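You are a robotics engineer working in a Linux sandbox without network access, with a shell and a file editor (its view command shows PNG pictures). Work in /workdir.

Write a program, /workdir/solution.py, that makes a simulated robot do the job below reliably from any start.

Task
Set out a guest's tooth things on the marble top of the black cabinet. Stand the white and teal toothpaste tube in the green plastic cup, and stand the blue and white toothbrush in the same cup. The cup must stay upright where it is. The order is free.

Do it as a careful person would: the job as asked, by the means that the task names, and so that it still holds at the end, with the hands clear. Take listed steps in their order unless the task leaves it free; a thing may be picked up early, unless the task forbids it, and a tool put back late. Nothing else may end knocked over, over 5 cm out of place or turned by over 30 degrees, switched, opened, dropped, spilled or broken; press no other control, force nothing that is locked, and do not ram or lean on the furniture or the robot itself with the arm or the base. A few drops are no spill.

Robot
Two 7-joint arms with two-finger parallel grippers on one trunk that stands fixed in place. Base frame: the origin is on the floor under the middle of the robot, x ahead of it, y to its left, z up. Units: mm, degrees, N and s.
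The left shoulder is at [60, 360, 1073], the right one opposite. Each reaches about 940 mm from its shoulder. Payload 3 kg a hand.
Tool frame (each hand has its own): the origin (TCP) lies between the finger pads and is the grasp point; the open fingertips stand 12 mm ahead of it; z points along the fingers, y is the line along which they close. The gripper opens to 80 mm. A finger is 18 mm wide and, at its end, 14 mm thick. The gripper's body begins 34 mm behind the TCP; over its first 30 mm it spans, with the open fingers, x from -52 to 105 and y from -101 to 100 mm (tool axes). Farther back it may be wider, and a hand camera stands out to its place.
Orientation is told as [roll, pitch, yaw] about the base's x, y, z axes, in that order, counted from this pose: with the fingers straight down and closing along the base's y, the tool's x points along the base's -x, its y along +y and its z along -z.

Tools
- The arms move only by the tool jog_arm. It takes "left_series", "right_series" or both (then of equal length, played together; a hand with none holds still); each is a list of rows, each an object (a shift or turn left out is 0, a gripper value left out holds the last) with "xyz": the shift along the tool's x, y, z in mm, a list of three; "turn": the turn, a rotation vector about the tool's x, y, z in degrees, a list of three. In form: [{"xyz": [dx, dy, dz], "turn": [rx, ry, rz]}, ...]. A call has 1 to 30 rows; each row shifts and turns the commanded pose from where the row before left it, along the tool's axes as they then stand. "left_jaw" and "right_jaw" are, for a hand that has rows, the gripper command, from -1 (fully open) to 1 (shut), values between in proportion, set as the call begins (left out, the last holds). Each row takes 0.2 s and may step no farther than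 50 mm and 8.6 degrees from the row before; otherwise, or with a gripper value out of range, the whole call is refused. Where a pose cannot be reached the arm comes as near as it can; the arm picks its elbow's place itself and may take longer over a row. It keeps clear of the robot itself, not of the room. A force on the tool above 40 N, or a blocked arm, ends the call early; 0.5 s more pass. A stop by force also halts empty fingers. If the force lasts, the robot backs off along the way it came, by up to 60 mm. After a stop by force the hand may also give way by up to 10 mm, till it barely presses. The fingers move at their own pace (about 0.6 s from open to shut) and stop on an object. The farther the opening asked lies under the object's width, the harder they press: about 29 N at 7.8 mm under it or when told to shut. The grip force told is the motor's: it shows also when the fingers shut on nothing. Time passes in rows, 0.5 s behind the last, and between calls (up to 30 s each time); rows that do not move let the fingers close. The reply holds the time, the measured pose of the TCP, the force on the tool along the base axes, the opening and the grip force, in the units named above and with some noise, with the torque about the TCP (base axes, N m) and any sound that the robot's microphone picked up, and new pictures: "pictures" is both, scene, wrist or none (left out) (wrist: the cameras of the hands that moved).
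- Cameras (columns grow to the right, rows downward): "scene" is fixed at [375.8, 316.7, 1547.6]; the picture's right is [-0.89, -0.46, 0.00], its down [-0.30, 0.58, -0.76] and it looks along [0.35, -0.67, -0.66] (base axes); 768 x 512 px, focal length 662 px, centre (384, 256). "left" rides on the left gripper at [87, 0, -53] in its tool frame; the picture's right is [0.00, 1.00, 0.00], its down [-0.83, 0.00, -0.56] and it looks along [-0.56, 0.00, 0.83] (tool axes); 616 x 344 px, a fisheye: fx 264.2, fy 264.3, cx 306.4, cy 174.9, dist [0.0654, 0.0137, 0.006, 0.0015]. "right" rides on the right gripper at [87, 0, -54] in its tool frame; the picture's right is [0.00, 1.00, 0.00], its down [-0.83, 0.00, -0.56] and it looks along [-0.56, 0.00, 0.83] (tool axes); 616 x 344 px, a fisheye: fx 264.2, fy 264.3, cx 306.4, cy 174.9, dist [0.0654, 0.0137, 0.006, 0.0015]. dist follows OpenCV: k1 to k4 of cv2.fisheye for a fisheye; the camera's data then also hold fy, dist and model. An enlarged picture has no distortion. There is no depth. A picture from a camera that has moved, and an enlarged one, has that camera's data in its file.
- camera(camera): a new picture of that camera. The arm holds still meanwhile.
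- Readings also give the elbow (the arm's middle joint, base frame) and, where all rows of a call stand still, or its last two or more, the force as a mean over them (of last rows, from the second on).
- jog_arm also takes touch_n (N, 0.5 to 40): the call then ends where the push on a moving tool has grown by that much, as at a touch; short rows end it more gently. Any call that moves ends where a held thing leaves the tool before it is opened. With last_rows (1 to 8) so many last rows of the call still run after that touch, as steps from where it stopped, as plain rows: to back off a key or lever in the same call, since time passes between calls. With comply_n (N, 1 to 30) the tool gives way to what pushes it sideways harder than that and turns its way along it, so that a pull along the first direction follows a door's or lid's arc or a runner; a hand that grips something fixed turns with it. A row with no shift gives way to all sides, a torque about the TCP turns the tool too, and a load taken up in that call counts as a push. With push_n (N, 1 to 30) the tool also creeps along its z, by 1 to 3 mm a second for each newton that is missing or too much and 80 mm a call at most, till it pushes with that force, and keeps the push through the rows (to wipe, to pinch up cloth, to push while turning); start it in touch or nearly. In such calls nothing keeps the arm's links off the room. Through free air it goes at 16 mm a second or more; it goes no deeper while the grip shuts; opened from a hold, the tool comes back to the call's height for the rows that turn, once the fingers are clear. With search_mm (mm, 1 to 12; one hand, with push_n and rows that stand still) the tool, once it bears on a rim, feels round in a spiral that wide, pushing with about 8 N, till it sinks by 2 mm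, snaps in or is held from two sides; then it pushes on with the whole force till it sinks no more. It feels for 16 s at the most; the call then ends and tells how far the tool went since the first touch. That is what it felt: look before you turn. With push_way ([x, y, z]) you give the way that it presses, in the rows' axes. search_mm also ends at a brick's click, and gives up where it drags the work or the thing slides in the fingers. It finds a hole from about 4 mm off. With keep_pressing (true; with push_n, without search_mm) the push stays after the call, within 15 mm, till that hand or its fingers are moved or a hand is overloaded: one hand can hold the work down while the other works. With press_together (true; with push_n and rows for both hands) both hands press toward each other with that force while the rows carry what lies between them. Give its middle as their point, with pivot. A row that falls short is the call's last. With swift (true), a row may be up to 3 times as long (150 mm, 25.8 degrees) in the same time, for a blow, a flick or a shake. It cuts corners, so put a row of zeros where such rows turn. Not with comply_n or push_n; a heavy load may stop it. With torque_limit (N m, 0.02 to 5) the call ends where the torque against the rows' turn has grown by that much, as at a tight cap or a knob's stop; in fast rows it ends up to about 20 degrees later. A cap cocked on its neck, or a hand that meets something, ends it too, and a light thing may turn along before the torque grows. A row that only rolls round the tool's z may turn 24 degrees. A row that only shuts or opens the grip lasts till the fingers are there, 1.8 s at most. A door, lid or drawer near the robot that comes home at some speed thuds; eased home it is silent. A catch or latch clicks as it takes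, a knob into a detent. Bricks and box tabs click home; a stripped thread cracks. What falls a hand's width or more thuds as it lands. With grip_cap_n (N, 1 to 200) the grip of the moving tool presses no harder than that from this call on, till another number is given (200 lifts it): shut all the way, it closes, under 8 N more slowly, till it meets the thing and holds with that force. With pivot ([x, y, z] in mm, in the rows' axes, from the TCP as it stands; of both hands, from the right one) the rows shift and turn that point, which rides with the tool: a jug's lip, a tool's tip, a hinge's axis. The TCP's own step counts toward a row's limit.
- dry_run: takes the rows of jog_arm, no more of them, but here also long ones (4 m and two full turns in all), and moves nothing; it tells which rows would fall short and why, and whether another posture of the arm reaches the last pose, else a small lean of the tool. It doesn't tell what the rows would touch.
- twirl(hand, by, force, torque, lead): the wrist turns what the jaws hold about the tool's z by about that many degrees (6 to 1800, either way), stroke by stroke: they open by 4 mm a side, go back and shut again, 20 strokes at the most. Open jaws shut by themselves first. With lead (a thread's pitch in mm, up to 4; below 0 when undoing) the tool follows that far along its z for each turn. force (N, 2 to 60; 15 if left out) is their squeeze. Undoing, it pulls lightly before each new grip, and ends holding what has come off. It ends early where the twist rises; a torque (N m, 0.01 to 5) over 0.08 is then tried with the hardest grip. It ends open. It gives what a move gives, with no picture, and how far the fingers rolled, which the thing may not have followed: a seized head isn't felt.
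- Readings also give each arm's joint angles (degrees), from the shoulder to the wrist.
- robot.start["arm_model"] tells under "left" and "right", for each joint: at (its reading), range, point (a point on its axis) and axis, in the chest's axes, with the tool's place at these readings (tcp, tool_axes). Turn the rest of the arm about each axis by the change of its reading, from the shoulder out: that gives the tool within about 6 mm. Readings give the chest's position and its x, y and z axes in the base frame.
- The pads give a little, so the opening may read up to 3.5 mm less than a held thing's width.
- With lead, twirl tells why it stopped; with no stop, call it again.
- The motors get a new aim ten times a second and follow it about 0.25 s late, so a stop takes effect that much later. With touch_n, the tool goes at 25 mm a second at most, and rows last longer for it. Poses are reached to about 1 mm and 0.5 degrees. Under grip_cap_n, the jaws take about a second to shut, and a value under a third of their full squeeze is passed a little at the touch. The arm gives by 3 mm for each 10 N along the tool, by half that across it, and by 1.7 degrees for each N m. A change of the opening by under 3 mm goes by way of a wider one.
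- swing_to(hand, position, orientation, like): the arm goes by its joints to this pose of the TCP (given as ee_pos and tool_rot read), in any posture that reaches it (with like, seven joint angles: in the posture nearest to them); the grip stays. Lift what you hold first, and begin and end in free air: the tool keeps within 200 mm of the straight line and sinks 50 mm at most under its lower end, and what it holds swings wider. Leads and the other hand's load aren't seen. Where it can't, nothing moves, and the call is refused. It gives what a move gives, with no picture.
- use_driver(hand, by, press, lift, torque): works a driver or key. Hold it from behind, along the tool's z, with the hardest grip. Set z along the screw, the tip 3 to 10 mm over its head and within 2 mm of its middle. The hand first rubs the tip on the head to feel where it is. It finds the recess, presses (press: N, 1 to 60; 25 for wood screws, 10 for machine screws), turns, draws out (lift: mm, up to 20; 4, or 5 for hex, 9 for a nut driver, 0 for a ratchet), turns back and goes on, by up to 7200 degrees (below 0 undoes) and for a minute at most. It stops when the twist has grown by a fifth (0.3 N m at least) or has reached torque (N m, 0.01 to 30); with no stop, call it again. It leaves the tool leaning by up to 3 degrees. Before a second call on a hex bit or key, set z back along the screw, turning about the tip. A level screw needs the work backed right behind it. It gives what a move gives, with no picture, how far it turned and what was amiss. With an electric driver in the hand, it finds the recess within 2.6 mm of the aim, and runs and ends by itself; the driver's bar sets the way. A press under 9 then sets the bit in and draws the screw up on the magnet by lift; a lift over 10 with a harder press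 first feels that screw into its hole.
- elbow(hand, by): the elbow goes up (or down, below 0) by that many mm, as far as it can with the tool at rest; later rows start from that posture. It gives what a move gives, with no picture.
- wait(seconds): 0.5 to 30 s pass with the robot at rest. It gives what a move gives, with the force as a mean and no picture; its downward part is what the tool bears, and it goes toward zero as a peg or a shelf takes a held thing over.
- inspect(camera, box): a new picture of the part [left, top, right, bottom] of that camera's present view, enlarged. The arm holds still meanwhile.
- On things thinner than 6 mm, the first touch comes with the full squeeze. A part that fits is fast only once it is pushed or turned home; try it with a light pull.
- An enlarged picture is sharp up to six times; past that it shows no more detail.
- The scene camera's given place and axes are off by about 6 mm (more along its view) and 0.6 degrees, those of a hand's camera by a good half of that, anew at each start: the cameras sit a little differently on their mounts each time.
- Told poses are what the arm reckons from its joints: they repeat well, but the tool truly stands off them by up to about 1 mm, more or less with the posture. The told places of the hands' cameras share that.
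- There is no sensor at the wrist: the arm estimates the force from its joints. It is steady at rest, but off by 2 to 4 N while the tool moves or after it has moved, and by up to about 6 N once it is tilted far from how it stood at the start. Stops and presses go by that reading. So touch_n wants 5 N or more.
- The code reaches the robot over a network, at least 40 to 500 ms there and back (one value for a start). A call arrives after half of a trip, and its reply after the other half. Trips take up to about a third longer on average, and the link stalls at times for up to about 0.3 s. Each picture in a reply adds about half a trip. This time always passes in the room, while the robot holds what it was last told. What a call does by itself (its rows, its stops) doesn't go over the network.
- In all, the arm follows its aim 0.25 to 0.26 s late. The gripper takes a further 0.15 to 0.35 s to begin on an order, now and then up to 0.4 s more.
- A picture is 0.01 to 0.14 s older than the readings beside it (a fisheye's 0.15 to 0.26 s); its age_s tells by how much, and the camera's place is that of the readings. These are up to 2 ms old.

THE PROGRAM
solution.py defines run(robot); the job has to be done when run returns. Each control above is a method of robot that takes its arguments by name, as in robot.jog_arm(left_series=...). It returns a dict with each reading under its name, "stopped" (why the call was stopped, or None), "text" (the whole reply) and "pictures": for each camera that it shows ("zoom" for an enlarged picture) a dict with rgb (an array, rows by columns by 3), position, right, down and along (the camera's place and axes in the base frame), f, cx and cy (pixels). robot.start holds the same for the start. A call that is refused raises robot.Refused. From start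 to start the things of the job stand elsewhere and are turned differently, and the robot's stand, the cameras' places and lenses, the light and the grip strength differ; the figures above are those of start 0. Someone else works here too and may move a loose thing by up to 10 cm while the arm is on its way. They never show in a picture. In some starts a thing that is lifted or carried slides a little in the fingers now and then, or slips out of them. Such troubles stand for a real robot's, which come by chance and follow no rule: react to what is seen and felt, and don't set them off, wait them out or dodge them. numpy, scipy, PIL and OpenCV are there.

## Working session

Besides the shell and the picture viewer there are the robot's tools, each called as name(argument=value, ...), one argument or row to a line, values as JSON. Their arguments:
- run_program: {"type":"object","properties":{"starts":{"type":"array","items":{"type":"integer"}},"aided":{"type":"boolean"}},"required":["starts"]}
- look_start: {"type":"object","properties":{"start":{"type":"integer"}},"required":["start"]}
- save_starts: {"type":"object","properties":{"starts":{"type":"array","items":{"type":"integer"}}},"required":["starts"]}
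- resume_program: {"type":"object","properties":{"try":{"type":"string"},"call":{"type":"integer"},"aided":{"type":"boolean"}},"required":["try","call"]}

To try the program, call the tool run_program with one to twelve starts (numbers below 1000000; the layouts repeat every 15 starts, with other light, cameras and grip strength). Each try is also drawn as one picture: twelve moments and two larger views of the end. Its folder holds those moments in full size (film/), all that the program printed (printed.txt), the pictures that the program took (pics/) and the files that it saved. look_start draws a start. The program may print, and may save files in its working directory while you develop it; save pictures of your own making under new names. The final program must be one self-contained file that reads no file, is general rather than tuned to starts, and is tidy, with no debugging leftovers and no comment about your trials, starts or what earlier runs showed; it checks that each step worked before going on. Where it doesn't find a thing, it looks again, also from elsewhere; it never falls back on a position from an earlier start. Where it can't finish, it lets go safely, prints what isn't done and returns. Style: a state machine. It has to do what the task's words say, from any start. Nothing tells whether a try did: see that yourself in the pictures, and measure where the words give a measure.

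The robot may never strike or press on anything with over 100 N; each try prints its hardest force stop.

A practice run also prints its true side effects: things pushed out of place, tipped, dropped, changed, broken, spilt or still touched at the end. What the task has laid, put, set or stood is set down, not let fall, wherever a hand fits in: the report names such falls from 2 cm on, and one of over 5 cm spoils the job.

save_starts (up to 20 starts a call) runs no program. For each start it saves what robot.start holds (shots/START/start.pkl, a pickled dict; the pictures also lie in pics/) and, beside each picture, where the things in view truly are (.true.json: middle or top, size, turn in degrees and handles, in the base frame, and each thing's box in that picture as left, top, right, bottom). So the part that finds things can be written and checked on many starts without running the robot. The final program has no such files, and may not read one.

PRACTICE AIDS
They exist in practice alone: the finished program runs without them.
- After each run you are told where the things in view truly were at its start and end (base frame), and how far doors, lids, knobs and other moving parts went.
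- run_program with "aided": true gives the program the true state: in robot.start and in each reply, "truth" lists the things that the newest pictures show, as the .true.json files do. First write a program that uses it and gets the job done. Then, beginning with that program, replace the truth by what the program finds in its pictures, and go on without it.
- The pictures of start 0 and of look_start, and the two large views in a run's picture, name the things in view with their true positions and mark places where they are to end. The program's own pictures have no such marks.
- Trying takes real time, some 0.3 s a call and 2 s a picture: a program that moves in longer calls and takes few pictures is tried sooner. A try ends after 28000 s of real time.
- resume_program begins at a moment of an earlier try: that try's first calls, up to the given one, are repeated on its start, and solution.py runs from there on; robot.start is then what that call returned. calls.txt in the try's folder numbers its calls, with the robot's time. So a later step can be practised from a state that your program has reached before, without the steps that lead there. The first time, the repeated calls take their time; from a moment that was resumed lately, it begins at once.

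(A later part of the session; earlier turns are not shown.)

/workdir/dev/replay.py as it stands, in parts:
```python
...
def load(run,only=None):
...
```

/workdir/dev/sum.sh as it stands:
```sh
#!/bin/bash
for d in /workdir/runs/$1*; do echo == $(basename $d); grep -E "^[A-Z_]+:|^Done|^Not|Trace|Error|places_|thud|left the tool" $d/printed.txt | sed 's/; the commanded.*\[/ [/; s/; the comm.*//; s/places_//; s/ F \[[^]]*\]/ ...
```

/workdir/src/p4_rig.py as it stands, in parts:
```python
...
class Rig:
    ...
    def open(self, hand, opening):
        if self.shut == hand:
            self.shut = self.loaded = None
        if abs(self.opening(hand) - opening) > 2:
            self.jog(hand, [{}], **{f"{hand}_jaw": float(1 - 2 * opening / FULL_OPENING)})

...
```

run_program(
  starts=[12,200,201,202,203,204,205,206,207,208,209,210],
  aided=true,
)

```text
start 12: the program ran to its end; ended at 140 s after 97 calls; force stops 0; side effects: none; picture: runs/011_start12/film.png
truly, at the start (base frame, mm): toothpaste tube middle [617.0, -345.0, 942.0], turned -177.0 degrees; beaker top [523.0, 147.0, 864.0], turned 144.0 degrees; toothbrush middle [654.0, 358.0, 868.0], turned -38.0 degrees; plastic cup middle [523.0, 147.0, 910.0], turned 144.0 degrees; sponge middle [820.0, -270.0, 876.0]; bud vase middle [980.0, -250.0, 935.0], turned -90.0 degrees; bathroom spray trigger middle [1087.0, -106.0, 1085.0], turned to -0.0 degrees (shut 0.0, open 20.0)
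truly, at the end (base frame, mm): toothpaste tube middle [525.0, 141.0, 946.0], turned -180.0 degrees; beaker top [523.0, 147.0, 864.0], turned 144.0 degrees; toothbrush middle [529.0, 179.0, 958.0], turned 73.0 degrees; plastic cup middle [523.0, 147.0, 910.0], turned 144.0 degrees
truly, parts that move: bathroom spray trigger turns from 0 (shut) to 20 (open) degrees: -0 at the start, -0 to -0 on the way, -0 at the end; soap dispenser pump slides from 0 (shut) to 13 (open) mm: -0 at the start, -0 to -0 on the way, -0 at the end; top right drawer slides from 0 (shut) to 420 (open) mm: 0 at the start, 0 to 0 on the way, 0 at the end; top left drawer slides from 0 (shut) to 420 (open) mm: -0 at the start, -0 to -0 on the way, -0 at the end; middle left drawer slides from 0 (shut) to 420 (open) mm: 0 at the start, 0 to 0 on the way, 0 at the end

start 200: the program ran to its end; ended at 126 s after 99 calls; force stops 0; side effects: none; picture: runs/011_start200/film.png
truly, at the start (base frame, mm): toothpaste tube middle [654.0, -454.0, 942.0], turned -114.0 degrees; beaker top [807.0, -55.0, 864.0], turned 14.0 degrees; toothbrush middle [684.0, 116.0, 868.0], turned 135.0 degrees; plastic cup middle [807.0, -55.0, 910.0], turned 14.0 degrees; squeegee middle [920.0, 200.0, 872.0], turned -90.0 degrees; sponge middle [870.0, -220.0, 876.0]
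truly, at the end (base frame, mm): toothpaste tube middle [810.0, -60.0, 946.0], turned 180.0 degrees; beaker top [807.0, -55.0, 864.0], turned 14.0 degrees; toothbrush middle [809.0, -40.0, 959.0], turned -94.0 degrees; plastic cup middle [807.0, -55.0, 910.0], turned 14.0 degrees; sponge middle [870.0, -220.0, 876.0]; bud vase middle [1030.0, -200.0, 935.0], turned -90.0 degrees; bathroom spray trigger middle [1137.0, -56.0, 1085.0], turned to -0.0 degrees (shut 0.0, open 20.0); soap dispenser pump middle [1050.0, -420.0, 1018.0], slid to -0.0 (shut 0.0, open 13.0); bathroom spray middle [1150.0, -90.0, 995.0], turned -70.0 degrees; squeegee middle [920.0, 200.0, 872.0], turned -90.0 degrees; lid middle [1160.0, -310.0, 1061.0], turned -90.0 degrees
truly, parts that move: glass spray trigger turns from 0 (shut) to 20 (open) degrees: -0 at the start, -0 to -0 on the way, -0 at the end; bathroom spray trigger turns from 0 (shut) to 20 (open) degrees: -0 at the start, -0 to -0 on the way, -0 at the end; soap dispenser pump slides from 0 (shut) to 13 (open) mm: -0 at the start, -0 to -0 on the way, -0 at the end; top right drawer slides from 0 (shut) to 420 (open) mm: 0 at the start, 0 to 0 on the way, 0 at the end; left cupboard door turns from 0 (shut) to 105 (open) degrees: 0 at the start, 0 to 0 on the way, 0 at the end; top left drawer slides from 0 (shut) to 420 (open) mm: -0 at the start, -0 to -0 on the way, -0 at the end

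start 201: the program ran to its end; ended at 175 s after 121 calls; force stops 0; side effects: none; picture: runs/011_start201/film.png
truly, at the start (base frame, mm): toothpaste tube middle [546.0, -221.0, 942.0], turned -70.0 degrees; beaker top [596.0, -77.0, 864.0], turned -86.0 degrees; toothbrush middle [677.0, 137.0, 868.0], turned 45.0 degrees; plastic cup middle [596.0, -77.0, 910.0], turned -86.0 degrees; sponge middle [820.0, -270.0, 876.0]; bud vase middle [980.0, -250.0, 935.0], turned -90.0 degrees; squeegee middle [870.0, 150.0, 872.0], turned -90.0 degrees; soap dispenser pump middle [1000.0, -470.0, 1018.0], slid to -0.0 (shut 0.0, open 13.0)
truly, at the end (base frame, mm): toothpaste tube middle [595.0, -83.0, 946.0], turned 1.0 degrees; beaker top [596.0, -77.0, 864.0], turned -85.0 degrees; toothbrush middle [596.0, -62.0, 959.0], turned -80.0 degrees; plastic cup middle [596.0, -77.0, 910.0], turned -85.0 degrees; sponge middle [820.0, -270.0, 876.0]
truly, parts that move: soap dispenser pump slides from 0 (shut) to 13 (open) mm: -0 at the start, -0 to -0 on the way, -0 at the end; top left drawer slides from 0 (shut) to 420 (open) mm: -0 at the start, -0 to -0 on the way, -0 at the end; glass spray trigger turns from 0 (shut) to 20 (open) degrees: -0 at the start, -0 to -0 on the way, -0 at the end; left cupboard door turns from 0 (shut) to 105 (open) degrees: 0 at the start, 0 to 0 on the way, 0 at the end

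start 202: the program ran to its end; ended at 165 s after 120 calls; force stops 0; side effects: none; picture: runs/011_start202/film.png
truly, at the start (base frame, mm): toothpaste tube middle [626.0, -85.0, 942.0], turned -119.0 degrees; beaker top [777.0, -34.0, 864.0], turned -164.0 degrees; toothbrush middle [528.0, 142.0, 868.0], turned -57.0 degrees; sponge middle [820.0, -220.0, 876.0]; plastic cup middle [777.0, -34.0, 910.0], turned -164.0 degrees
truly, at the end (base frame, mm): toothpaste tube middle [778.0, -41.0, 946.0], turned 180.0 degrees; beaker top [777.0, -34.0, 864.0], turned -164.0 degrees; toothbrush middle [778.0, -1.0, 957.0], turned 76.0 degrees; plastic cup middle [777.0, -34.0, 910.0], turned -164.0 degrees; squeegee middle [870.0, 200.0, 872.0], turned -90.0 degrees; glass spray trigger middle [1079.0, 90.0, 1085.0], turned to -0.0 degrees (shut 0.0, open 20.0); bathroom spray trigger middle [1087.0, -56.0, 1085.0], turned to -0.0 degrees (shut 0.0, open 20.0); sponge middle [820.0, -220.0, 876.0]; glass spray middle [1100.0, 60.0, 995.0], turned -55.0 degrees; bud vase middle [980.0, -200.0, 935.0], turned -90.0 degrees; measuring jug middle [1080.0, 230.0, 932.0], turned -30.0 degrees; bathroom spray middle [1100.0, -90.0, 995.0], turned -70.0 degrees
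truly, parts that move: bathroom spray trigger turns from 0 (shut) to 20 (open) degrees: -0 at the start, -0 to -0 on the way, -0 at the end; soap dispenser pump slides from 0 (shut) to 13 (open) mm: -0 at the start, -0 to -0 on the way, -0 at the end; left cupboard door turns from 0 (shut) to 105 (open) degrees: 0 at the start, 0 to 0 on the way, 0 at the end; right cupboard door turns from 0 (shut) to 105 (open) degrees: 0 at the start, 0 to 0 on the way, 0 at the end; glass spray trigger turns from 0 (shut) to 20 (open) degrees: -0 at the start, -0 to -0 on the way, -0 at the end

start 203: the program ran to its end; ended at 130 s after 99 calls; force stops 0; side effects: none; picture: runs/011_start203/film.png
truly, at the start (base frame, mm): toothpaste tube middle [605.0, -262.0, 942.0], turned 27.0 degrees; beaker top [817.0, -135.0, 864.0], turned -171.0 degrees; toothbrush middle [606.0, -41.0, 868.0], turned 6.0 degrees
truly, at the end (base frame, mm): toothpaste tube middle [819.0, -141.0, 946.0], turned 1.0 degrees; beaker top [817.0, -135.0, 864.0], turned -171.0 degrees; toothbrush middle [818.0, -116.0, 959.0], turned -86.0 degrees; plastic cup middle [817.0, -135.0, 910.0], turned -171.0 degrees; sponge middle [870.0, -270.0, 876.0]; bud vase middle [1030.0, -250.0, 935.0], turned -90.0 degrees; squeegee middle [920.0, 150.0, 872.0], turned -90.0 degrees; soap dispenser pump middle [1050.0, -470.0, 1018.0], slid to -0.0 (shut 0.0, open 13.0); bathroom spray trigger middle [1137.0, -106.0, 1085.0], turned to -0.0 degrees (shut 0.0, open 20.0); glass spray trigger middle [1129.0, 40.0, 1085.0], turned to -0.0 degrees (shut 0.0, open 20.0); lid middle [1160.0, -360.0, 1061.0], turned -90.0 degrees; bathroom spray middle [1150.0, -140.0, 995.0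], turned -70.0 degrees; soap dispenser middle [1050.0, -480.0, 928.0], turned -90.0 degrees
truly, parts that move: soap dispenser pump slides from 0 (shut) to 13 (open) mm: -0 at the start, -0 to -0 on the way, -0 at the end; glass spray trigger turns from 0 (shut) to 20 (open) degrees: -0 at the start, -0 to -0 on the way, -0 at the end; bathroom spray trigger turns from 0 (shut) to 20 (open) degrees: -0 at the start, -0 to -0 on the way, -0 at the end; left cupboard door turns from 0 (shut) to 105 (open) degrees: 0 at the start, 0 to 0 on the way, 0 at the end; right cupboard door turns from 0 (shut) to 105 (open) degrees: 0 at the start, 0 to 0 on the way, 0 at the end

start 204: the program ran to its end; ended at 168 s after 136 calls; force stops 0; side effects: none; picture: runs/011_start204/film.png
truly, at the start (base frame, mm): toothpaste tube middle [858.0, -428.0, 942.0], turned -12.0 degrees; beaker top [642.0, -97.0, 864.0], turned -123.0 degrees; toothbrush middle [721.0, 263.0, 868.0], turned -153.0 degrees; plastic cup middle [642.0, -97.0, 910.0], turned -123.0 degrees; squeegee middle [970.0, 150.0, 872.0], turned -90.0 degrees
truly, at the end (base frame, mm): toothpaste tube middle [642.0, -104.0, 946.0], turned 0.0 degrees; toothbrush middle [641.0, -85.0, 959.0], turned -89.0 degrees; plastic cup middle [642.0, -97.0, 910.0], turned -123.0 degrees; sponge middle [920.0, -270.0, 876.0]
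truly, parts that move: soap dispenser pump slides from 0 (shut) to 13 (open) mm: -0 at the start, -0 to -0 on the way, -0 at the end; top right drawer slides from 0 (shut) to 420 (open) mm: 0 at the start, 0 to 0 on the way, 0 at the end; top left drawer slides from 0 (shut) to 420 (open) mm: -0 at the start, -0 to -0 on the way, -0 at the end; left cupboard door turns from 0 (shut) to 105 (open) degrees: 0 at the start, 0 to 0 on the way, 0 at the end

start 205: the program ran to its end; ended at 115 s after 100 calls; force stops 0; side effects: none; picture: runs/011_start205/film.png
truly, at the start (base frame, mm): toothpaste tube middle [625.0, -250.0, 942.0], turned -124.0 degrees; beaker top [722.0, -154.0, 864.0], turned -22.0 degrees; toothbrush middle [558.0, 30.0, 868.0], turned -115.0 degrees; plastic cup middle [722.0, -154.0, 910.0], turned -22.0 degrees; sponge middle [820.0, -270.0, 876.0]; squeegee middle [870.0, 150.0, 872.0], turned -90.0 degrees
truly, at the end (base frame, mm): toothpaste tube middle [726.0, -159.0, 946.0], turned -180.0 degrees; beaker top [722.0, -154.0, 864.0], turned -22.0 degrees; toothbrush middle [723.0, -136.0, 959.0], turned -66.0 degrees; plastic cup middle [722.0, -154.0, 910.0], turned -22.0 degrees; sponge middle [820.0, -270.0, 876.0]; bud vase middle [980.0, -250.0, 935.0], turned -90.0 degrees; soap dispenser pump middle [1000.0, -470.0, 1018.0], slid to -0.0 (shut 0.0, open 13.0)
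truly, parts that move: soap dispenser pump slides from 0 (shut) to 13 (open) mm: -0 at the start, -0 to -0 on the way, -0 at the end; left cupboard door turns from 0 (shut) to 105 (open) degrees: 0 at the start, 0 to 0 on the way, 0 at the end; glass spray trigger turns from 0 (shut) to 20 (open) degrees: -0 at the start, -0 to -0 on the way, -0 at the end; bathroom spray trigger turns from 0 (shut) to 20 (open) degrees: -0 at the start, -0 to -0 on the way, -0 at the end

start 206: the program ran to its end; ended at 166 s after 135 calls; force stops 0; side effects: none; picture: runs/011_start206/film.png
truly, at the start (base frame, mm): toothpaste tube middle [849.0, -358.0, 942.0], turned -5.0 degrees; beaker top [719.0, -241.0, 864.0], turned 123.0 degrees; toothbrush middle [665.0, 362.0, 868.0], turned -53.0 degrees; plastic cup middle [719.0, -241.0, 910.0], turned 123.0 degrees; sponge middle [870.0, -220.0, 876.0]; squeegee middle [920.0, 200.0, 872.0], turned -90.0 degrees
truly, at the end (base frame, mm): toothpaste tube middle [720.0, -248.0, 946.0], turned 0.0 degrees; beaker top [719.0, -241.0, 864.0], turned 123.0 degrees; toothbrush middle [717.0, -222.0, 959.0], turned -168.0 degrees; plastic cup middle [719.0, -241.0, 910.0], turned 123.0 degrees; sponge middle [870.0, -220.0, 876.0]; soap dispenser pump middle [1050.0, -420.0, 1018.0], slid to -0.0 (shut 0.0, open 13.0)
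truly, parts that move: soap dispenser pump slides from 0 (shut) to 13 (open) mm: -0 at the start, -0 to -0 on the way, -0 at the end; top right drawer slides from 0 (shut) to 420 (open) mm: 0 at the start, 0 to 0 on the way, 0 at the end; bathroom spray trigger turns from 0 (shut) to 20 (open) degrees: -0 at the start, -0 to -0 on the way, -0 at the end; glass spray trigger turns from 0 (shut) to 20 (open) degrees: -0 at the start, -0 to -0 on the way, -0 at the end; top left drawer slides from 0 (shut) to 420 (open) mm: -0 at the start, -0 to -0 on the way, -0 at the end; middle left drawer slides from 0 (shut) to 420 (open) mm: 0 at the start, 0 to 0 on the way, 0 at the end

start 207: the program ran to its end; ended at 171 s after 99 calls; force stops 0; side effects: none; picture: runs/011_start207/film.png
truly, at the start (base frame, mm): toothpaste tube middle [617.0, -345.0, 942.0], turned -177.0 degrees; beaker top [523.0, 147.0, 864.0], turned 144.0 degrees; toothbrush middle [654.0, 358.0, 868.0], turned -38.0 degrees; plastic cup middle [523.0, 147.0, 910.0], turned 144.0 degrees; sponge middle [820.0, -270.0, 876.0]
truly, at the end (base frame, mm): toothpaste tube middle [525.0, 140.0, 946.0], turned 180.0 degrees; beaker top [523.0, 147.0, 864.0], turned 144.0 degrees; toothbrush middle [522.0, 158.0, 959.0], turned -97.0 degrees; plastic cup middle [523.0, 147.0, 910.0], turned 144.0 degrees
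truly, parts that move: soap dispenser pump slides from 0 (shut) to 13 (open) mm: -0 at the start, -0 to -0 on the way, -0 at the end; top right drawer slides from 0 (shut) to 420 (open) mm: 0 at the start, 0 to 0 on the way, 0 at the end; top left drawer slides from 0 (shut) to 420 (open) mm: -0 at the start, -0 to -0 on the way, -0 at the end; middle left drawer slides from 0 (shut) to 420 (open) mm: 0 at the start, 0 to 0 on the way, 0 at the end

start 208: the program ran to its end; ended at 246 s after 149 calls; force stops 0; side effects: none; picture: runs/011_start208/film.png
truly, at the start (base frame, mm): toothpaste tube middle [711.0, -350.0, 942.0], turned 64.0 degrees; beaker top [561.0, -194.0, 864.0], turned -169.0 degrees; toothbrush middle [730.0, -55.0, 868.0], turned -174.0 degrees; plastic cup middle [561.0, -194.0, 910.0], turned -169.0 degrees; squeegee middle [920.0, 150.0, 872.0], turned -90.0 degrees
truly, at the end (base frame, mm): toothpaste tube middle [562.0, -200.0, 946.0], turned 0.0 degrees; beaker top [561.0, -194.0, 864.0], turned -169.0 degrees; toothbrush middle [561.0, -181.0, 959.0], turned -93.0 degrees; plastic cup middle [561.0, -194.0, 910.0], turned -169.0 degrees
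truly, parts that move: soap dispenser pump slides from 0 (shut) to 13 (open) mm: -0 at the start, -0 to -0 on the way, -0 at the end; top right drawer slides from 0 (shut) to 420 (open) mm: 0 at the start, 0 to 0 on the way, 0 at the end; left cupboard door turns from 0 (shut) to 105 (open) degrees: 0 at the start, 0 to 0 on the way, 0 at the end

start 209: the program ran to its end; ended at 143 s after 104 calls; force stops 0; side effects: none; picture: runs/011_start209/film.png
truly, at the start (base frame, mm): toothpaste tube middle [672.0, -113.0, 942.0], turned -36.0 degrees; beaker top [688.0, 56.0, 864.0], turned -146.0 degrees; toothbrush middle [712.0, 409.0, 868.0], turned -76.0 degrees; plastic cup middle [688.0, 56.0, 910.0], turned -146.0 degrees; sponge middle [920.0, -220.0, 876.0]
truly, at the end (base frame, mm): toothpaste tube middle [690.0, 50.0, 946.0], turned 0.0 degrees; beaker top [688.0, 56.0, 864.0], turned -146.0 degrees; toothbrush middle [687.0, 70.0, 959.0], turned -70.0 degrees; plastic cup middle [688.0, 56.0, 910.0], turned -146.0 degrees; sponge middle [920.0, -220.0, 876.0]
truly, parts that move: top left drawer slides from 0 (shut) to 420 (open) mm: -0 at the start, -0 to -0 on the way, -0 at the end; middle left drawer slides from 0 (shut) to 420 (open) mm: 0 at the start, 0 to 0 on the way, 0 at the end

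start 210: the program ran to its end; ended at 238 s after 206 calls; force stops 0; side effects: none; picture: runs/011_start210/film.png
truly, at the start (base frame, mm): toothpaste tube middle [788.0, -465.0, 942.0], turned 84.0 degrees; beaker top [706.0, -224.0, 864.0], turned -86.0 degrees; toothbrush middle [716.0, -82.0, 868.0], turned -140.0 degrees; plastic cup middle [706.0, -224.0, 910.0], turned -86.0 degrees
truly, at the end (base frame, mm): toothpaste tube middle [706.0, -230.0, 946.0], turned -180.0 degrees; beaker top [706.0, -224.0, 864.0], turned -86.0 degrees; toothbrush middle [723.0, 21.0, 868.0], turned -41.0 degrees; plastic cup middle [706.0, -224.0, 910.0], turned -86.0 degrees; squeegee middle [920.0, 150.0, 872.0], turned -90.0 degrees; sponge middle [870.0, -270.0, 876.0]; bud vase middle [1030.0, -250.0, 935.0], turned -90.0 degrees; glass spray middle [1150.0, 10.0, 995.0], turned -55.0 degrees; measuring jug middle [1130.0, 180.0, 932.0], turned -30.0 degrees; bathroom spray middle [1150.0, -140.0, 995.0], turned -70.0 degrees
truly, parts that move: soap dispenser pump slides from 0 (shut) to 13 (open) mm: -0 at the start, -0 to -0 on the way, -0 at the end; top right drawer slides from 0 (shut) to 420 (open) mm: 0 at the start, 0 to 0 on the way, 0 at the end; glass spray trigger turns from 0 (shut) to 20 (open) degrees: -0 at the start, -0 to -0 on the way, -0 at the end; bathroom spray trigger turns from 0 (shut) to 20 (open) degrees: -0 at the start, -0 to -0 on the way, -0 at the end
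```

```bash
cd /workdir; cp solution.py dev/sol_011.py; dev/sum.sh 011_ | grep -v "in_cup cost" ; sed -n '/^RELEASE/,$p' runs/011_start210/printed.txt | grep -vE "KF|\] cup " | cut -c1-200 | head -70
```

```text
== 011_start12
Done: the toothpaste tube and the toothbrush stand in the cup.
== 011_start200
Done: the toothpaste tube and the toothbrush stand in the cup.
== 011_start201
GRIP: the toothbrush is not between the fingers
Done: the toothpaste tube and the toothbrush stand in the cup.
== 011_start202
GRIP: the toothbrush is not between the fingers
Done: the toothpaste tube and the toothbrush stand in the cup.
== 011_start203
Done: the toothpaste tube and the toothbrush stand in the cup.
== 011_start204
    #42 right [817.1, -365.8, 1062.1] o 0.0 g 19.1 stopped in row 7 (right hand): the held thing left the tool
CARRY: the fingers are empty
Done: the toothpaste tube and the toothbrush stand in the cup.
== 011_start205
Done: the toothpaste tube and the toothbrush stand in the cup.
== 011_start206
GRIP: the fingers are empty
Done: the toothpaste tube and the toothbrush stand in the cup.
== 011_start207
Done: the toothpaste tube and the toothbrush stand in the cup.
== 011_start208
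APPROACH: the toothbrush is no longer where it was
AIM: the toothbrush cannot be lined up with the cup
Done: the toothpaste tube and the toothbrush stand in the cup.
== 011_start209
Done: the toothpaste tube and the toothbrush stand in the cup.
== 011_start210
GRIP: the toothbrush is not between the fingers
AIM: the toothbrush cannot be lined up with the cup
PLAN: no free way to the toothbrush
PLAN: no free way to the toothbrush
PLAN: no free way to the toothbrush
PLAN: no free way to the toothbrush
PLAN: no free way to the toothbrush
PLAN: no free way to the toothbrush
PLAN: no free way to the toothbrush
PLAN: no free way to the toothbrush
PLAN: no free way to the toothbrush
PLAN: no free way to the toothbrush
PLAN: no free way to the toothbrush
PLAN: no free way to the toothbrush
PLAN: no free way to the toothbrush
CHECK: the cup does not stand where it was seen
Not done: the cup does not show the toothbrush.
RELEASE  #52 t=50.2 cpu=8
    #53 right [705.1, -229.7, 1003.9] o 27.6 g 0.0 F [2.1, -0.6, 0.6]  
    true ([706.0, -224.0, 910.0], -86.0, 0) ([706.0, -230.0, 946.0], -180.0, 0) ([716.0, -82.0, 868.0], -140.0, 0)
CHECK  #55 t=54.2 cpu=8
    #62 fit q 0.92 [0.51, 0.0] n [24, 0] moved 1.1 toothpaste tube [ 706.7 -230.2  945. ] yaw -180 slope 89.1 | err [ 0.7 -0.2 -1. ] tyaw -180.0 ttilt 0
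    #62 fit q 0.92 [0.51, 0.0] n [24, 0] moved 1.1 toothpaste tube [ 706.7 -230.2  945. ] yaw -180 slope 89.1 | err [ 0.7 -0.2 -1. ] tyaw -180.0 ttilt 0
LOCATE  #62 t=63.7 cpu=10
    #66 identify 2v [0.82/0.13@0 0.83/0.84@0 0.82/0.13@0 0.83/0.84@0 0.69/0.38@9 0.67/0.09@10] toothbrush [715.9 -81.2 865. ] yaw -140 slope 0.0 | err [-0.1  0.8 -3. ] tyaw -140.0 ttilt 0
PLAN  #66 t=68.7 cpu=10
    left places_in_cup cost 6.8 width 8.0 level 121 grip [ 0. -0. 40.] place [-90.  -0.  90.] watch [-305.   -1.  319.]
APPROACH  #69 t=74.1 cpu=13
    #70 left [625.4, 15.1, 1107.7] o 37.8 g 0.1 F [1.4, -1.4, 2.1]  
    #73 fit q 0.80 [0.8, 0.69] n [80, 56] moved 0.6 toothbrush [716.4 -80.9 865. ] yaw -140 slope 0.0 | err [-58.6 -18.9  -3. ] tyaw -140.0 ttilt 0
GRIP  #74 t=81.5 cpu=13
    #75 left [697.2, -97.8, 888.6] o 37.8 g 0.0 F [1.6, -1.0, 1.4] stopped in row 13 (left hand): the force on the tool changed by as much as was asked; the  
    #77 fit q 0.00 [0.0, 0.0] n [80, 32] moved 0.0 toothbrush [716.4 -80.9 865. ] yaw -140 slope 0.0 | err [-77.6 -24.9  -4. ] tyaw -140.0 ttilt 1
GRIP: the toothbrush is not between the fingers
RECOVER  #77 t=84.8 cpu=13
    true ([706.0, -224.0, 910.0], -86.0, 0) ([706.0, -230.0, 946.0], -180.0, 0) ([794.0, -56.0, 868.0], -139.0, 0)
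LOCATE  #79 t=88.6 cpu=13
    #84 identify 2v [0.81/0.20@0 0.83/0.95@0 0.81/0.20@0 0.83/0.95@0 0.73/0.20@12 0.81/0.80@4] toothbrush [792.7 -57.3 865. ] yaw -139 slope 0.0 | err [-1.3 -1.3 -3. ] tyaw -139.0 ttilt 0
PLAN  #84 t=99.5 cpu=14
    right places_in_cup cost 6.8 width 8.0 level 128 grip [ 0. -0. 41.] place [-87. -23. 105.] watch [  1. 474. 427.]
APPROACH  #87 t=104.4 cpu=16
    #88 right [664.8, -173.5, 1125.1] o 37.8 g 0.0 F [0.3, -1.2, 0.8]  
    #91 fit q 0.83 [0.76, 0.79] n [80, 80] moved 2.6 toothbrush [794.6 -55.4 865. ] yaw -139 slope 0.0 | err [ 0.6  0.6 -3. ] tyaw -139.0 ttilt 0
GRIP  #92 t=110.2 cpu=16
    #94 right [769.8, -76.7, 872.1] o 37.8 g 0.1 F [-0.1, -0.3, 1.3] stopped in row 10 (right hand): the force on the tool changed by as much as was asked; the 
    #96 fit q 0.72 [0.77, 0.49] n [80, 44] moved 1.6 toothbrush [793.6 -56.7 865. ] yaw -139 slope 0.0 | err [-0.4 -0.7 -3. ] tyaw -139.0 ttilt 0
    #97 right [769.8, -76.7, 872.2] o 8.0 g 25.0 F [0.1, -0.8, 1.0]  
CARRY  #97 t=117.7 cpu=16
    true ([706.0, -224.0, 910.0], -86.0, 0) ([706.0, -230.0, 946.0], -180.0, 0) ([704.0, -125.0, 1075.0], 173.0, 90)
AIM  #98 t=123.3 cpu=16
    #99 fit q 0.33 [0.33] n [76] moved 2.0 toothbrush [ 705.6 -130.1 1072.3] yaw 15 slope 84.5 | err [ 1.6 -5.1 -1.7] tyaw 173.0 ttilt 90
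AIM: the toothbrush cannot be lined up with the cup
SET_ASIDE  #99 t=123.3 cpu=16
    #102 right [746.6, 0.1, 871.9] o 8.0 g 24.9 F [-1.0, -0.4, 0.9] stopped in row 12 (right hand): the force on the tool changed by as much as was asked; the 
RELEASE  #102 t=132.9 cpu=16
    #103 right [746.5, 0.1, 871.8] o 23.9 g 0.1 F [-1.0, -0.9, 0.6]  
    true ([706.0, -224.0, 910.0], -86.0, 0) ([706.0, -230.0, 946.0], -180.0, 0) ([723.0, 21.0, 868.0], -41.0, 0)
CHECK  #105 t=138.2 cpu=16
    #109 fit q 0.00 [0.0, 0.0] n [0, 0] moved 0.0 toothpaste tube [ 706.6 -228.3  945. ] yaw -180 slope 89.1 | err [ 0.6  1.7 -1. ] tyaw -180.0 ttilt 0
    #109 fit q 0.03 [0.0, 0.04] n [0, 12] moved 10.1 toothpaste tube [ 721.6 -222.2  941. ] yaw -82 slope 72.0 | err [15.6  7.8 -5. ] tyaw -180.0 ttilt 0
SEARCH  #109 t=139.6 cpu=17
    #113 identify 1v [0.89@-8 0.82@6 0.79@15 0.39@22 0.29@-8 0.47@41] toothpaste tube [ 611.3 -443.6  873. ] yaw 178 slope -8.0 | err [ -94.7 -213.6  -73. ] tyaw -180.0 ttilt 0
    #114 identify 1v [0.92@-8 0.82@6 0.82@16 0.39@22 0.29@-8 0.39@9] toothpaste tube [ 611.7 -443.6  873. ] yaw 178 slope -8.0 | err [ -94.3 -213.6  -73. ] tyaw -180.0 ttilt 0
CHECK  #114 t=139.6 cpu=17
LOCATE  #115 t=139.6 cpu=18
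    #117 identify 2v [0.36@16 0.59@41 0.40@23 0.57@51 0.25@-8 0.30@10] toothpaste tube None | true [706.0, -230.0, 946.0] yaw -180.0 tilt 0
SEARCH  #117 t=139.6 cpu=18
    #121 identify 1v [0.89@-8 0.83@5 0.82@16 0.40@23 0.28@-8 0.47@41] toothpaste tube [ 611.3 -443.6  873. ] yaw 178 slope -8.0 | err [ -94.7 -213.6  -73. ] tyaw -180.0 ttilt 0
    #122 identify 1v [0.89@-8 0.91@6 0.83@17 0.38@22 0.29@-8 0.38@10] toothpaste tube [ 611.8 -443.6  873. ] yaw 178 slope -8.0 | err [ -94.2 -213.6  -73. ] tyaw -180.0 ttilt 0
CHECK  #122 t=139.6 cpu=19
LOCATE  #123 t=139.6 cpu=19
    #125 identify 2v [0.37@16 0.59@40 0.36@23 0.56@51 0.25@-8 0.30@9] toothpaste tube None | true [706.0, -230.0, 946.0] yaw -180.0 tilt 0
SEARCH  #125 t=139.6 cpu=20
    #129 identify 1v [0.84@90 0.39@-8 0.71@74 0.41@37 0.38@22 0.40@54] toothpaste tube [ 704.  -234.6  942.5] yaw 180 slope 90.0 | err [-2.  -4.6 -3.5] tyaw -180.0 ttilt 0
    #130 identify 1v [0.89@-8 0.86@5 0.75@17 0.40@22 0.38@10 0.28@-8] toothpaste tube [ 611.3 -443.6  873. ] yaw 178 slope -8.0 | err [ -94.7 -213.6  -73. ] tyaw -180.0 ttilt 0
    #131 identify 1v [0.89@-8 0.83@6 0.85@15 0.39@22 0.28@-8 0.38@10] toothpaste tube [ 612.3 -443.7  873. ] yaw 179 slope -8.0 | err [ -93.7 -213.7  -73. ] tyaw -180.0 ttilt 0
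CHECK  #131 t=139.6 cpu=21
LOCATE  #133 t=148.4 cpu=21
    #135 identify 2v [0.69@41 0.58@51 0.37@23 0.28@-8 0.23@9 0.32@17] toothpaste tube None | true [706.0, -230.0, 946.0] yaw -180.0 tilt 0
SEARCH  #135 t=148.4 cpu=22
    #139 identify 1v [0.83@90 0.39@-8 0.77@74 0.41@37 0.40@54 0.38@21] toothpaste tube [ 704.4 -234.6  942.5] yaw 180 slope 90.0 | err [-1.6 -4.6 -3.5] tyaw -180.0 ttilt 0
    #140 identify 1v [0.85@-8 0.77@6 0.81@16 0.42@22 0.37@9 0.30@-8] toothpaste tube [ 611.3 -444.3  873. ] yaw 179 slope -8.0 | err [ -94.7 -214.3  -73. ] tyaw -180.0 ttilt 0
    #141 identify 1v [0.86@-8 0.80@5 0.86@14 0.42@23 0.37@9 0.30@-8] toothpaste tube [ 611.3 -444.4  873. ] yaw 179 slope -8.0 | err [ -94.7 -214.4  -73. ] tyaw -180.0 ttilt 0
    #142 identify 1v [0.93@90 0.85@71 0.86@72 0.71@59 0.70@43 0.50@90] toothpaste tube [ 711.6 -239.1  942.5] yaw -179 slope 90.0 | err [ 5.6 -9.1 -3.5] tyaw -180.0 ttilt 0
CHECK  #142 t=148.4 cpu=23
    #146 fit q 0.89 [0.83, 0.0] n [24, 0] moved 2.9 toothpaste tube [ 712.1 -236.1  942.5] yaw -179 slope 88.2 | err [ 6.1 -6.1 -3.5] tyaw -180.0 ttilt 0
    #146 fit q 0.89 [0.83, 0.0] n [24, 0] moved 2.9 toothpaste tube [ 712.1 -236.1  942.5] yaw -179 slope 88.2 | err [ 6.1 -6.1 -3.5] tyaw -180.0 ttilt 0
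```

```bash
cd /workdir; sed -n '/^CHECK  #142/,$p' runs/011_start210/printed.txt | cut -c1-200 | (head -22; echo ...; tail -32); grep -B12 -A10 "AIM: the" runs/011_start208/printed.txt | cut -c1-200; python3 - <<'E'
import pickle
L=pickle.load(open('/workdir/runs/011_start210/log.pkl','rb'))
for i,(n,k,r) in enumerate(L):
    if n=='jog_arm' and i>78: print(i,[x for x in k][0][:5],r['left_ee_pos'],r['left_tool_rot'],r['right_ee_pos'],r['right_tool_rot'])
print(r.keys()); r=[r for n,k,r in L if n=='jog_arm'][-1]; print(r['left_joint angles'],r['right_joint angles'],L[0][2]['arm_model']['left']['range'])
E
```

```text
CHECK  #142 t=148.4 cpu=23
    #144 identify 1v [0.91 0.91 0.17] cup [ 706.4 -222.6  910. ] yaw 139 slope 90.0 | err [0.4 1.4 0. ] tyaw -86.0 ttilt 0
    #146 fit q 0.89 [0.83, 0.0] n [24, 0] moved 2.9 toothpaste tube [ 712.1 -236.1  942.5] yaw -179 slope 88.2 | err [ 6.1 -6.1 -3.5] tyaw -180.0 ttilt 0
    #146 fit q 0.89 [0.83, 0.0] n [24, 0] moved 2.9 toothpaste tube [ 712.1 -236.1  942.5] yaw -179 slope 88.2 | err [ 6.1 -6.1 -3.5] tyaw -180.0 ttilt 0
    KF cup [ 706.  -222.3  910. ] yaw 166 slope 90.0 | err [0.  1.7 0. ] tyaw -86.0 ttilt 0 in cup: ['toothpaste tube']
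LOCATE  #146 t=152.9 cpu=24
    #149 identify 2v [0.79/0.91@0 0.77/0.07@0 0.79/0.91@0 0.77/0.07@0 0.75/0.82@6 0.77/0.11@5] toothbrush [723.2  20.1 865. ] yaw -40 slope 0.0 | err [ 0.2 -0.9 -3. ] tyaw -41.0 ttilt 0
PLAN  #149 t=155.8 cpu=25
PLAN: no free way to the toothbrush
LOCATE  #149 t=155.8 cpu=28
    #152 identify 2v [0.79/0.89@0 0.77/0.08@0 0.79/0.89@0 0.77/0.08@0 0.77/0.78@6 0.77/0.09@6] toothbrush [723.7  20.2 865. ] yaw -41 slope 0.0 | err [ 0.7 -0.8 -3. ] tyaw -41.0 ttilt 0
PLAN  #152 t=162.4 cpu=29
PLAN: no free way to the toothbrush
LOCATE  #152 t=162.4 cpu=31
    #155 identify 2v [0.79/0.91@0 0.79/0.91@0 0.77/0.06@0 0.77/0.06@0 0.77/0.83@6 0.77/0.08@6] toothbrush [723.1  20.4 865. ] yaw -41 slope 0.0 | err [ 0.1 -0.6 -3. ] tyaw -41.0 ttilt 0
PLAN  #155 t=167.8 cpu=32
PLAN: no free way to the toothbrush
LOCATE  #155 t=167.8 cpu=35
    #158 identify 2v [0.78/0.91@0 0.78/0.91@0 0.77/0.07@0 0.77/0.07@0 0.73/0.80@7 0.77/0.11@6] toothbrush [723.2  20.3 865. ] yaw -40 slope 0.0 | err [ 0.2 -0.7 -3. ] tyaw -41.0 ttilt 0
PLAN  #158 t=173.8 cpu=36
PLAN: no free way to the toothbrush
LOCATE  #158 t=173.8 cpu=39
...
    right places_in_cup cost 7.9 width 8.0 level 128 grip [ 0. -0.  6.] place [-90.  -0.  90.] watch [134. 501. 341.]
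APPROACH  #86 t=128.8 cpu=17
    #87 right [678.5, -146.7, 1125.2] o 38.2 g 0.1 F [0.5, -0.5, -0.5]  
    #90 fit q 0.81 [0.83, 0.78] n [80, 80] moved 0.3 toothbrush [806.2 -64.1 865. ] yaw -174 slope 0.0 | err [ 1.2 -1.1 -3. ] tyaw -174.0 ttilt 0
GRIP  #91 t=136.7 cpu=17
    #93 right [773.2, -66.6, 872.6] o 38.2 g 0.0 F [0.1, -0.2, 1.2] stopped in row 10 (right hand): the force on the tool changed by as much as was asked; the 
    #95 fit q 0.69 [0.82, 0.37] n [72, 44] moved 0.8 toothbrush [805.7 -63.5 865. ] yaw -174 slope 0.0 | err [ 0.7 -0.5 -3. ] tyaw -174.0 ttilt 0
    #96 right [773.4, -66.7, 872.6] o 7.6 g 33.9 F [0.3, -0.7, 0.9]  
CARRY  #96 t=145.6 cpu=17
    true ([561.0, -194.0, 910.0], -169.0, 0) ([562.0, -200.0, 946.0], 0.0, 0) ([561.0, -96.0, 1074.0], -163.0, 90)
AIM  #97 t=151.8 cpu=17
    #99 fit q 0.27 [0.0, 0.43] n [43, 72] moved 1.2 toothbrush [ 561.  -101.2 1071.9] yaw 0 slope 85.6 | err [-1.  -5.2 -2.1] tyaw -158.0 ttilt 90
AIM: the toothbrush cannot be lined up with the cup
    KF cup [ 561.5 -194.5  910. ] yaw -150 slope 90.0 | err [ 0.5 -0.5  0. ] tyaw -169.0 ttilt 0 in cup: ['toothpaste tube']
SET_ASIDE  #99 t=151.8 cpu=17
    #102 right [646.6, 17.3, 872.7] o 7.9 g 33.9 F [-0.4, -0.5, 0.3] stopped in row 12 (right hand): the force on the tool changed by as much as was asked; the 
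RELEASE  #102 t=163.0 cpu=18
    #103 right [646.6, 17.3, 872.7] o 23.8 g 0.0 F [-0.2, -0.6, -0.3]  
    true ([561.0, -194.0, 910.0], -169.0, 0) ([562.0, -200.0, 946.0], 0.0, 0) ([641.0, 49.0, 868.0], -80.0, 0)
CHECK  #105 t=169.3 cpu=18
    #110 identify 1v [0.89 0.88] cup [ 562.7 -194.1  910. ] yaw -150 slope 90.0 | err [ 1.7 -0.1  0. ] tyaw -169.0 ttilt 0
    #110 identify 1v [0.91 0.91 0.12] cup [ 561.7 -194.6  910. ] yaw -150 slope 90.0 | err [ 0.7 -0.6  0. ] tyaw -169.0 ttilt 0
    #112 fit q 0.91 [0.49, 0.0] n [24, 0] moved 0.5 toothpaste tube [ 562.6 -200.3  945.5] yaw 180 slope 89.2 | err [ 0.6 -0.3 -0.5] tyaw 0.0 ttilt 0
79 left_ [696.0, -96.8, 1053.5] [-0.2, 0.1, 40.2] [503.2, -226.4, 1184.4] [0.0, -34.1, 0.1]
80 left_ [695.9, -96.7, 1053.3] [-0.1, 0.1, 40.2] [503.2, -226.4, 1184.3] [0.0, -34.1, 0.1]
81 left_ [746.2, 22.7, 1120.4] [0.0, -9.8, -104.8] [503.2, -226.4, 1184.4] [0.0, -34.1, 0.1]
82 right [746.0, 22.8, 1120.8] [0.0, -9.8, -104.8] [664.7, -173.2, 1126.1] [0.0, -10.3, 60.1]
85 left_ [708.6, 147.5, 1285.0] [0.0, -33.6, -90.2] [664.7, -173.4, 1125.2] [0.0, -10.3, 59.9]
88 right [708.6, 147.6, 1285.0] [0.0, -33.5, -90.1] [664.8, -173.5, 1125.1] [0.0, -10.3, 59.9]
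89 right [708.1, 147.7, 1284.7] [0.0, -33.5, -90.2] [766.9, -79.0, 941.8] [-0.2, 0.1, 40.7]
92 right [708.6, 147.6, 1284.9] [0.0, -33.5, -90.1] [770.2, -77.3, 941.7] [0.3, 0.1, 40.8]
93 right [708.6, 147.7, 1284.9] [0.0, -33.5, -90.1] [769.3, -77.1, 879.1] [0.3, 0.1, 40.8]
94 right [708.6, 147.7, 1284.8] [0.0, -33.5, -90.1] [769.8, -76.7, 872.1] [0.3, 0.1, 40.8]
97 right [708.7, 147.7, 1284.8] [0.0, -33.5, -90.1] [769.8, -76.7, 872.2] [0.3, 0.1, 40.8]
98 right [708.6, 147.7, 1284.8] [0.0, -33.6, -90.1] [702.9, -121.7, 1106.4] [-146.1, 89.8, -41.1]
100 right [708.7, 147.6, 1284.8] [0.0, -33.5, -90.1] [747.0, -0.3, 918.1] [-0.1, 0.1, 139.9]
101 right [708.6, 147.7, 1284.9] [0.0, -33.5, -90.1] [746.9, 0.0, 879.3] [0.0, 0.1, 139.9]
102 right [708.6, 147.7, 1284.8] [0.0, -33.5, -90.1] [746.6, 0.1, 871.9] [0.0, 0.1, 139.9]
103 right [708.6, 147.7, 1284.8] [0.0, -33.5, -90.1] [746.5, 0.1, 871.8] [0.0, 0.1, 139.9]
104 right [708.7, 147.6, 1284.8] [0.0, -33.5, -90.1] [746.3, -0.1, 953.1] [0.0, 0.1, 139.9]
105 right [708.6, 147.9, 1284.8] [0.0, -33.5, -90.1] [746.1, -0.8, 1081.8] [-0.1, 0.0, 139.9]
106 right [708.7, 147.7, 1284.8] [0.0, -33.5, -90.1] [746.1, -0.8, 1081.9] [-0.1, 0.0, 139.9]
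132 left_ [527.2, 92.1, 1248.5] [-0.1, -31.9, -60.0] [745.4, -1.0, 1082.2] [0.1, 0.0, 139.9]
143 left_ [477.0, 10.8, 1284.0] [0.3, -25.9, -44.9] [745.8, -0.6, 1082.3] [0.0, 0.0, 139.9]
147 left_ [528.7, 134.8, 1155.0] [-0.2, -21.8, -30.2] [745.4, -0.8, 1082.5] [0.0, 0.0, 139.9]
150 left_ [649.7, 151.4, 1097.2] [0.2, -19.9, -60.1] [745.8, -0.7, 1082.4] [0.0, 0.0, 139.9]
153 left_ [589.8, 157.4, 1176.7] [-0.2, -15.7, -44.8] [745.5, -0.7, 1082.1] [0.0, 0.0, 139.9]
156 left_ [532.3, 133.8, 1154.3] [-0.1, -21.8, -30.1] [745.6, -0.7, 1082.4] [0.0, 0.0, 139.9]
159 left_ [650.4, 152.4, 1097.3] [0.2, -19.8, -60.1] [745.8, -0.8, 1082.3] [-0.1, 0.0, 139.9]
162 left_ [589.7, 156.7, 1176.2] [-0.2, -15.8, -44.8] [745.9, -0.8, 1082.4] [0.0, 0.0, 139.9]
165 left_ [531.1, 135.2, 1156.2] [0.2, -21.9, -30.1] [745.4, -0.7, 1082.2] [0.0, 0.0, 139.9]
168 left_ [650.6, 151.2, 1096.5] [-0.3, -19.6, -60.2] [745.7, -0.8, 1082.6] [-0.1, 0.0, 139.9]
171 left_ [589.0, 156.5, 1176.1] [-0.1, -16.1, -44.5] [745.8, -0.6, 1082.2] [0.0, 0.0, 139.9]
174 left_ [531.6, 134.3, 1155.2] [0.0, -21.6, -30.0] [745.7, -0.7, 1082.1] [0.0, 0.0, 139.9]
177 left_ [649.7, 151.5, 1098.1] [0.3, -20.0, -60.5] [745.6, -0.8, 1082.6] [-0.1, 0.0, 139.9]
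180 left_ [590.0, 156.9, 1176.7] [0.3, -15.8, -44.8] [745.3, -0.8, 1082.4] [0.0, 0.0, 139.9]
183 left_ [532.1, 133.4, 1154.2] [-0.3, -21.5, -29.7] [745.8, -0.7, 1082.3] [0.0, 0.0, 139.9]
186 left_ [551.4, -65.1, 1362.8] [0.1, -10.2, -44.9] [745.1, 0.2, 1082.5] [-0.1, 0.0, 139.9]
196 left_ [588.8, 157.4, 1176.0] [0.1, -15.7, -45.5] [745.1, -0.5, 1081.7] [0.0, 0.0, 139.9]
203 left_ [452.2, 25.8, 1247.3] [0.2, -31.8, -44.8] [745.7, -0.4, 1081.9] [0.0, 0.0, 139.9]
dict_keys(['stopped', 'text', '1.26 times; it has an f, cx and cy of its own', 'truth', 'pictures'])
[-11.0, -35.2, 40.7, 127.7, 38.0, 52.7, -30.6] [20.6, 59.6, 26.1, 26.0, -22.4, 96.6, -108.0] [[-164.0, 164.0], [-99.0, 99.0], [-164.0, 164.0], [6.0, 174.0], [-164.0, 164.0], [-33.0, 179.0], [-209.0, 119.0]]
```

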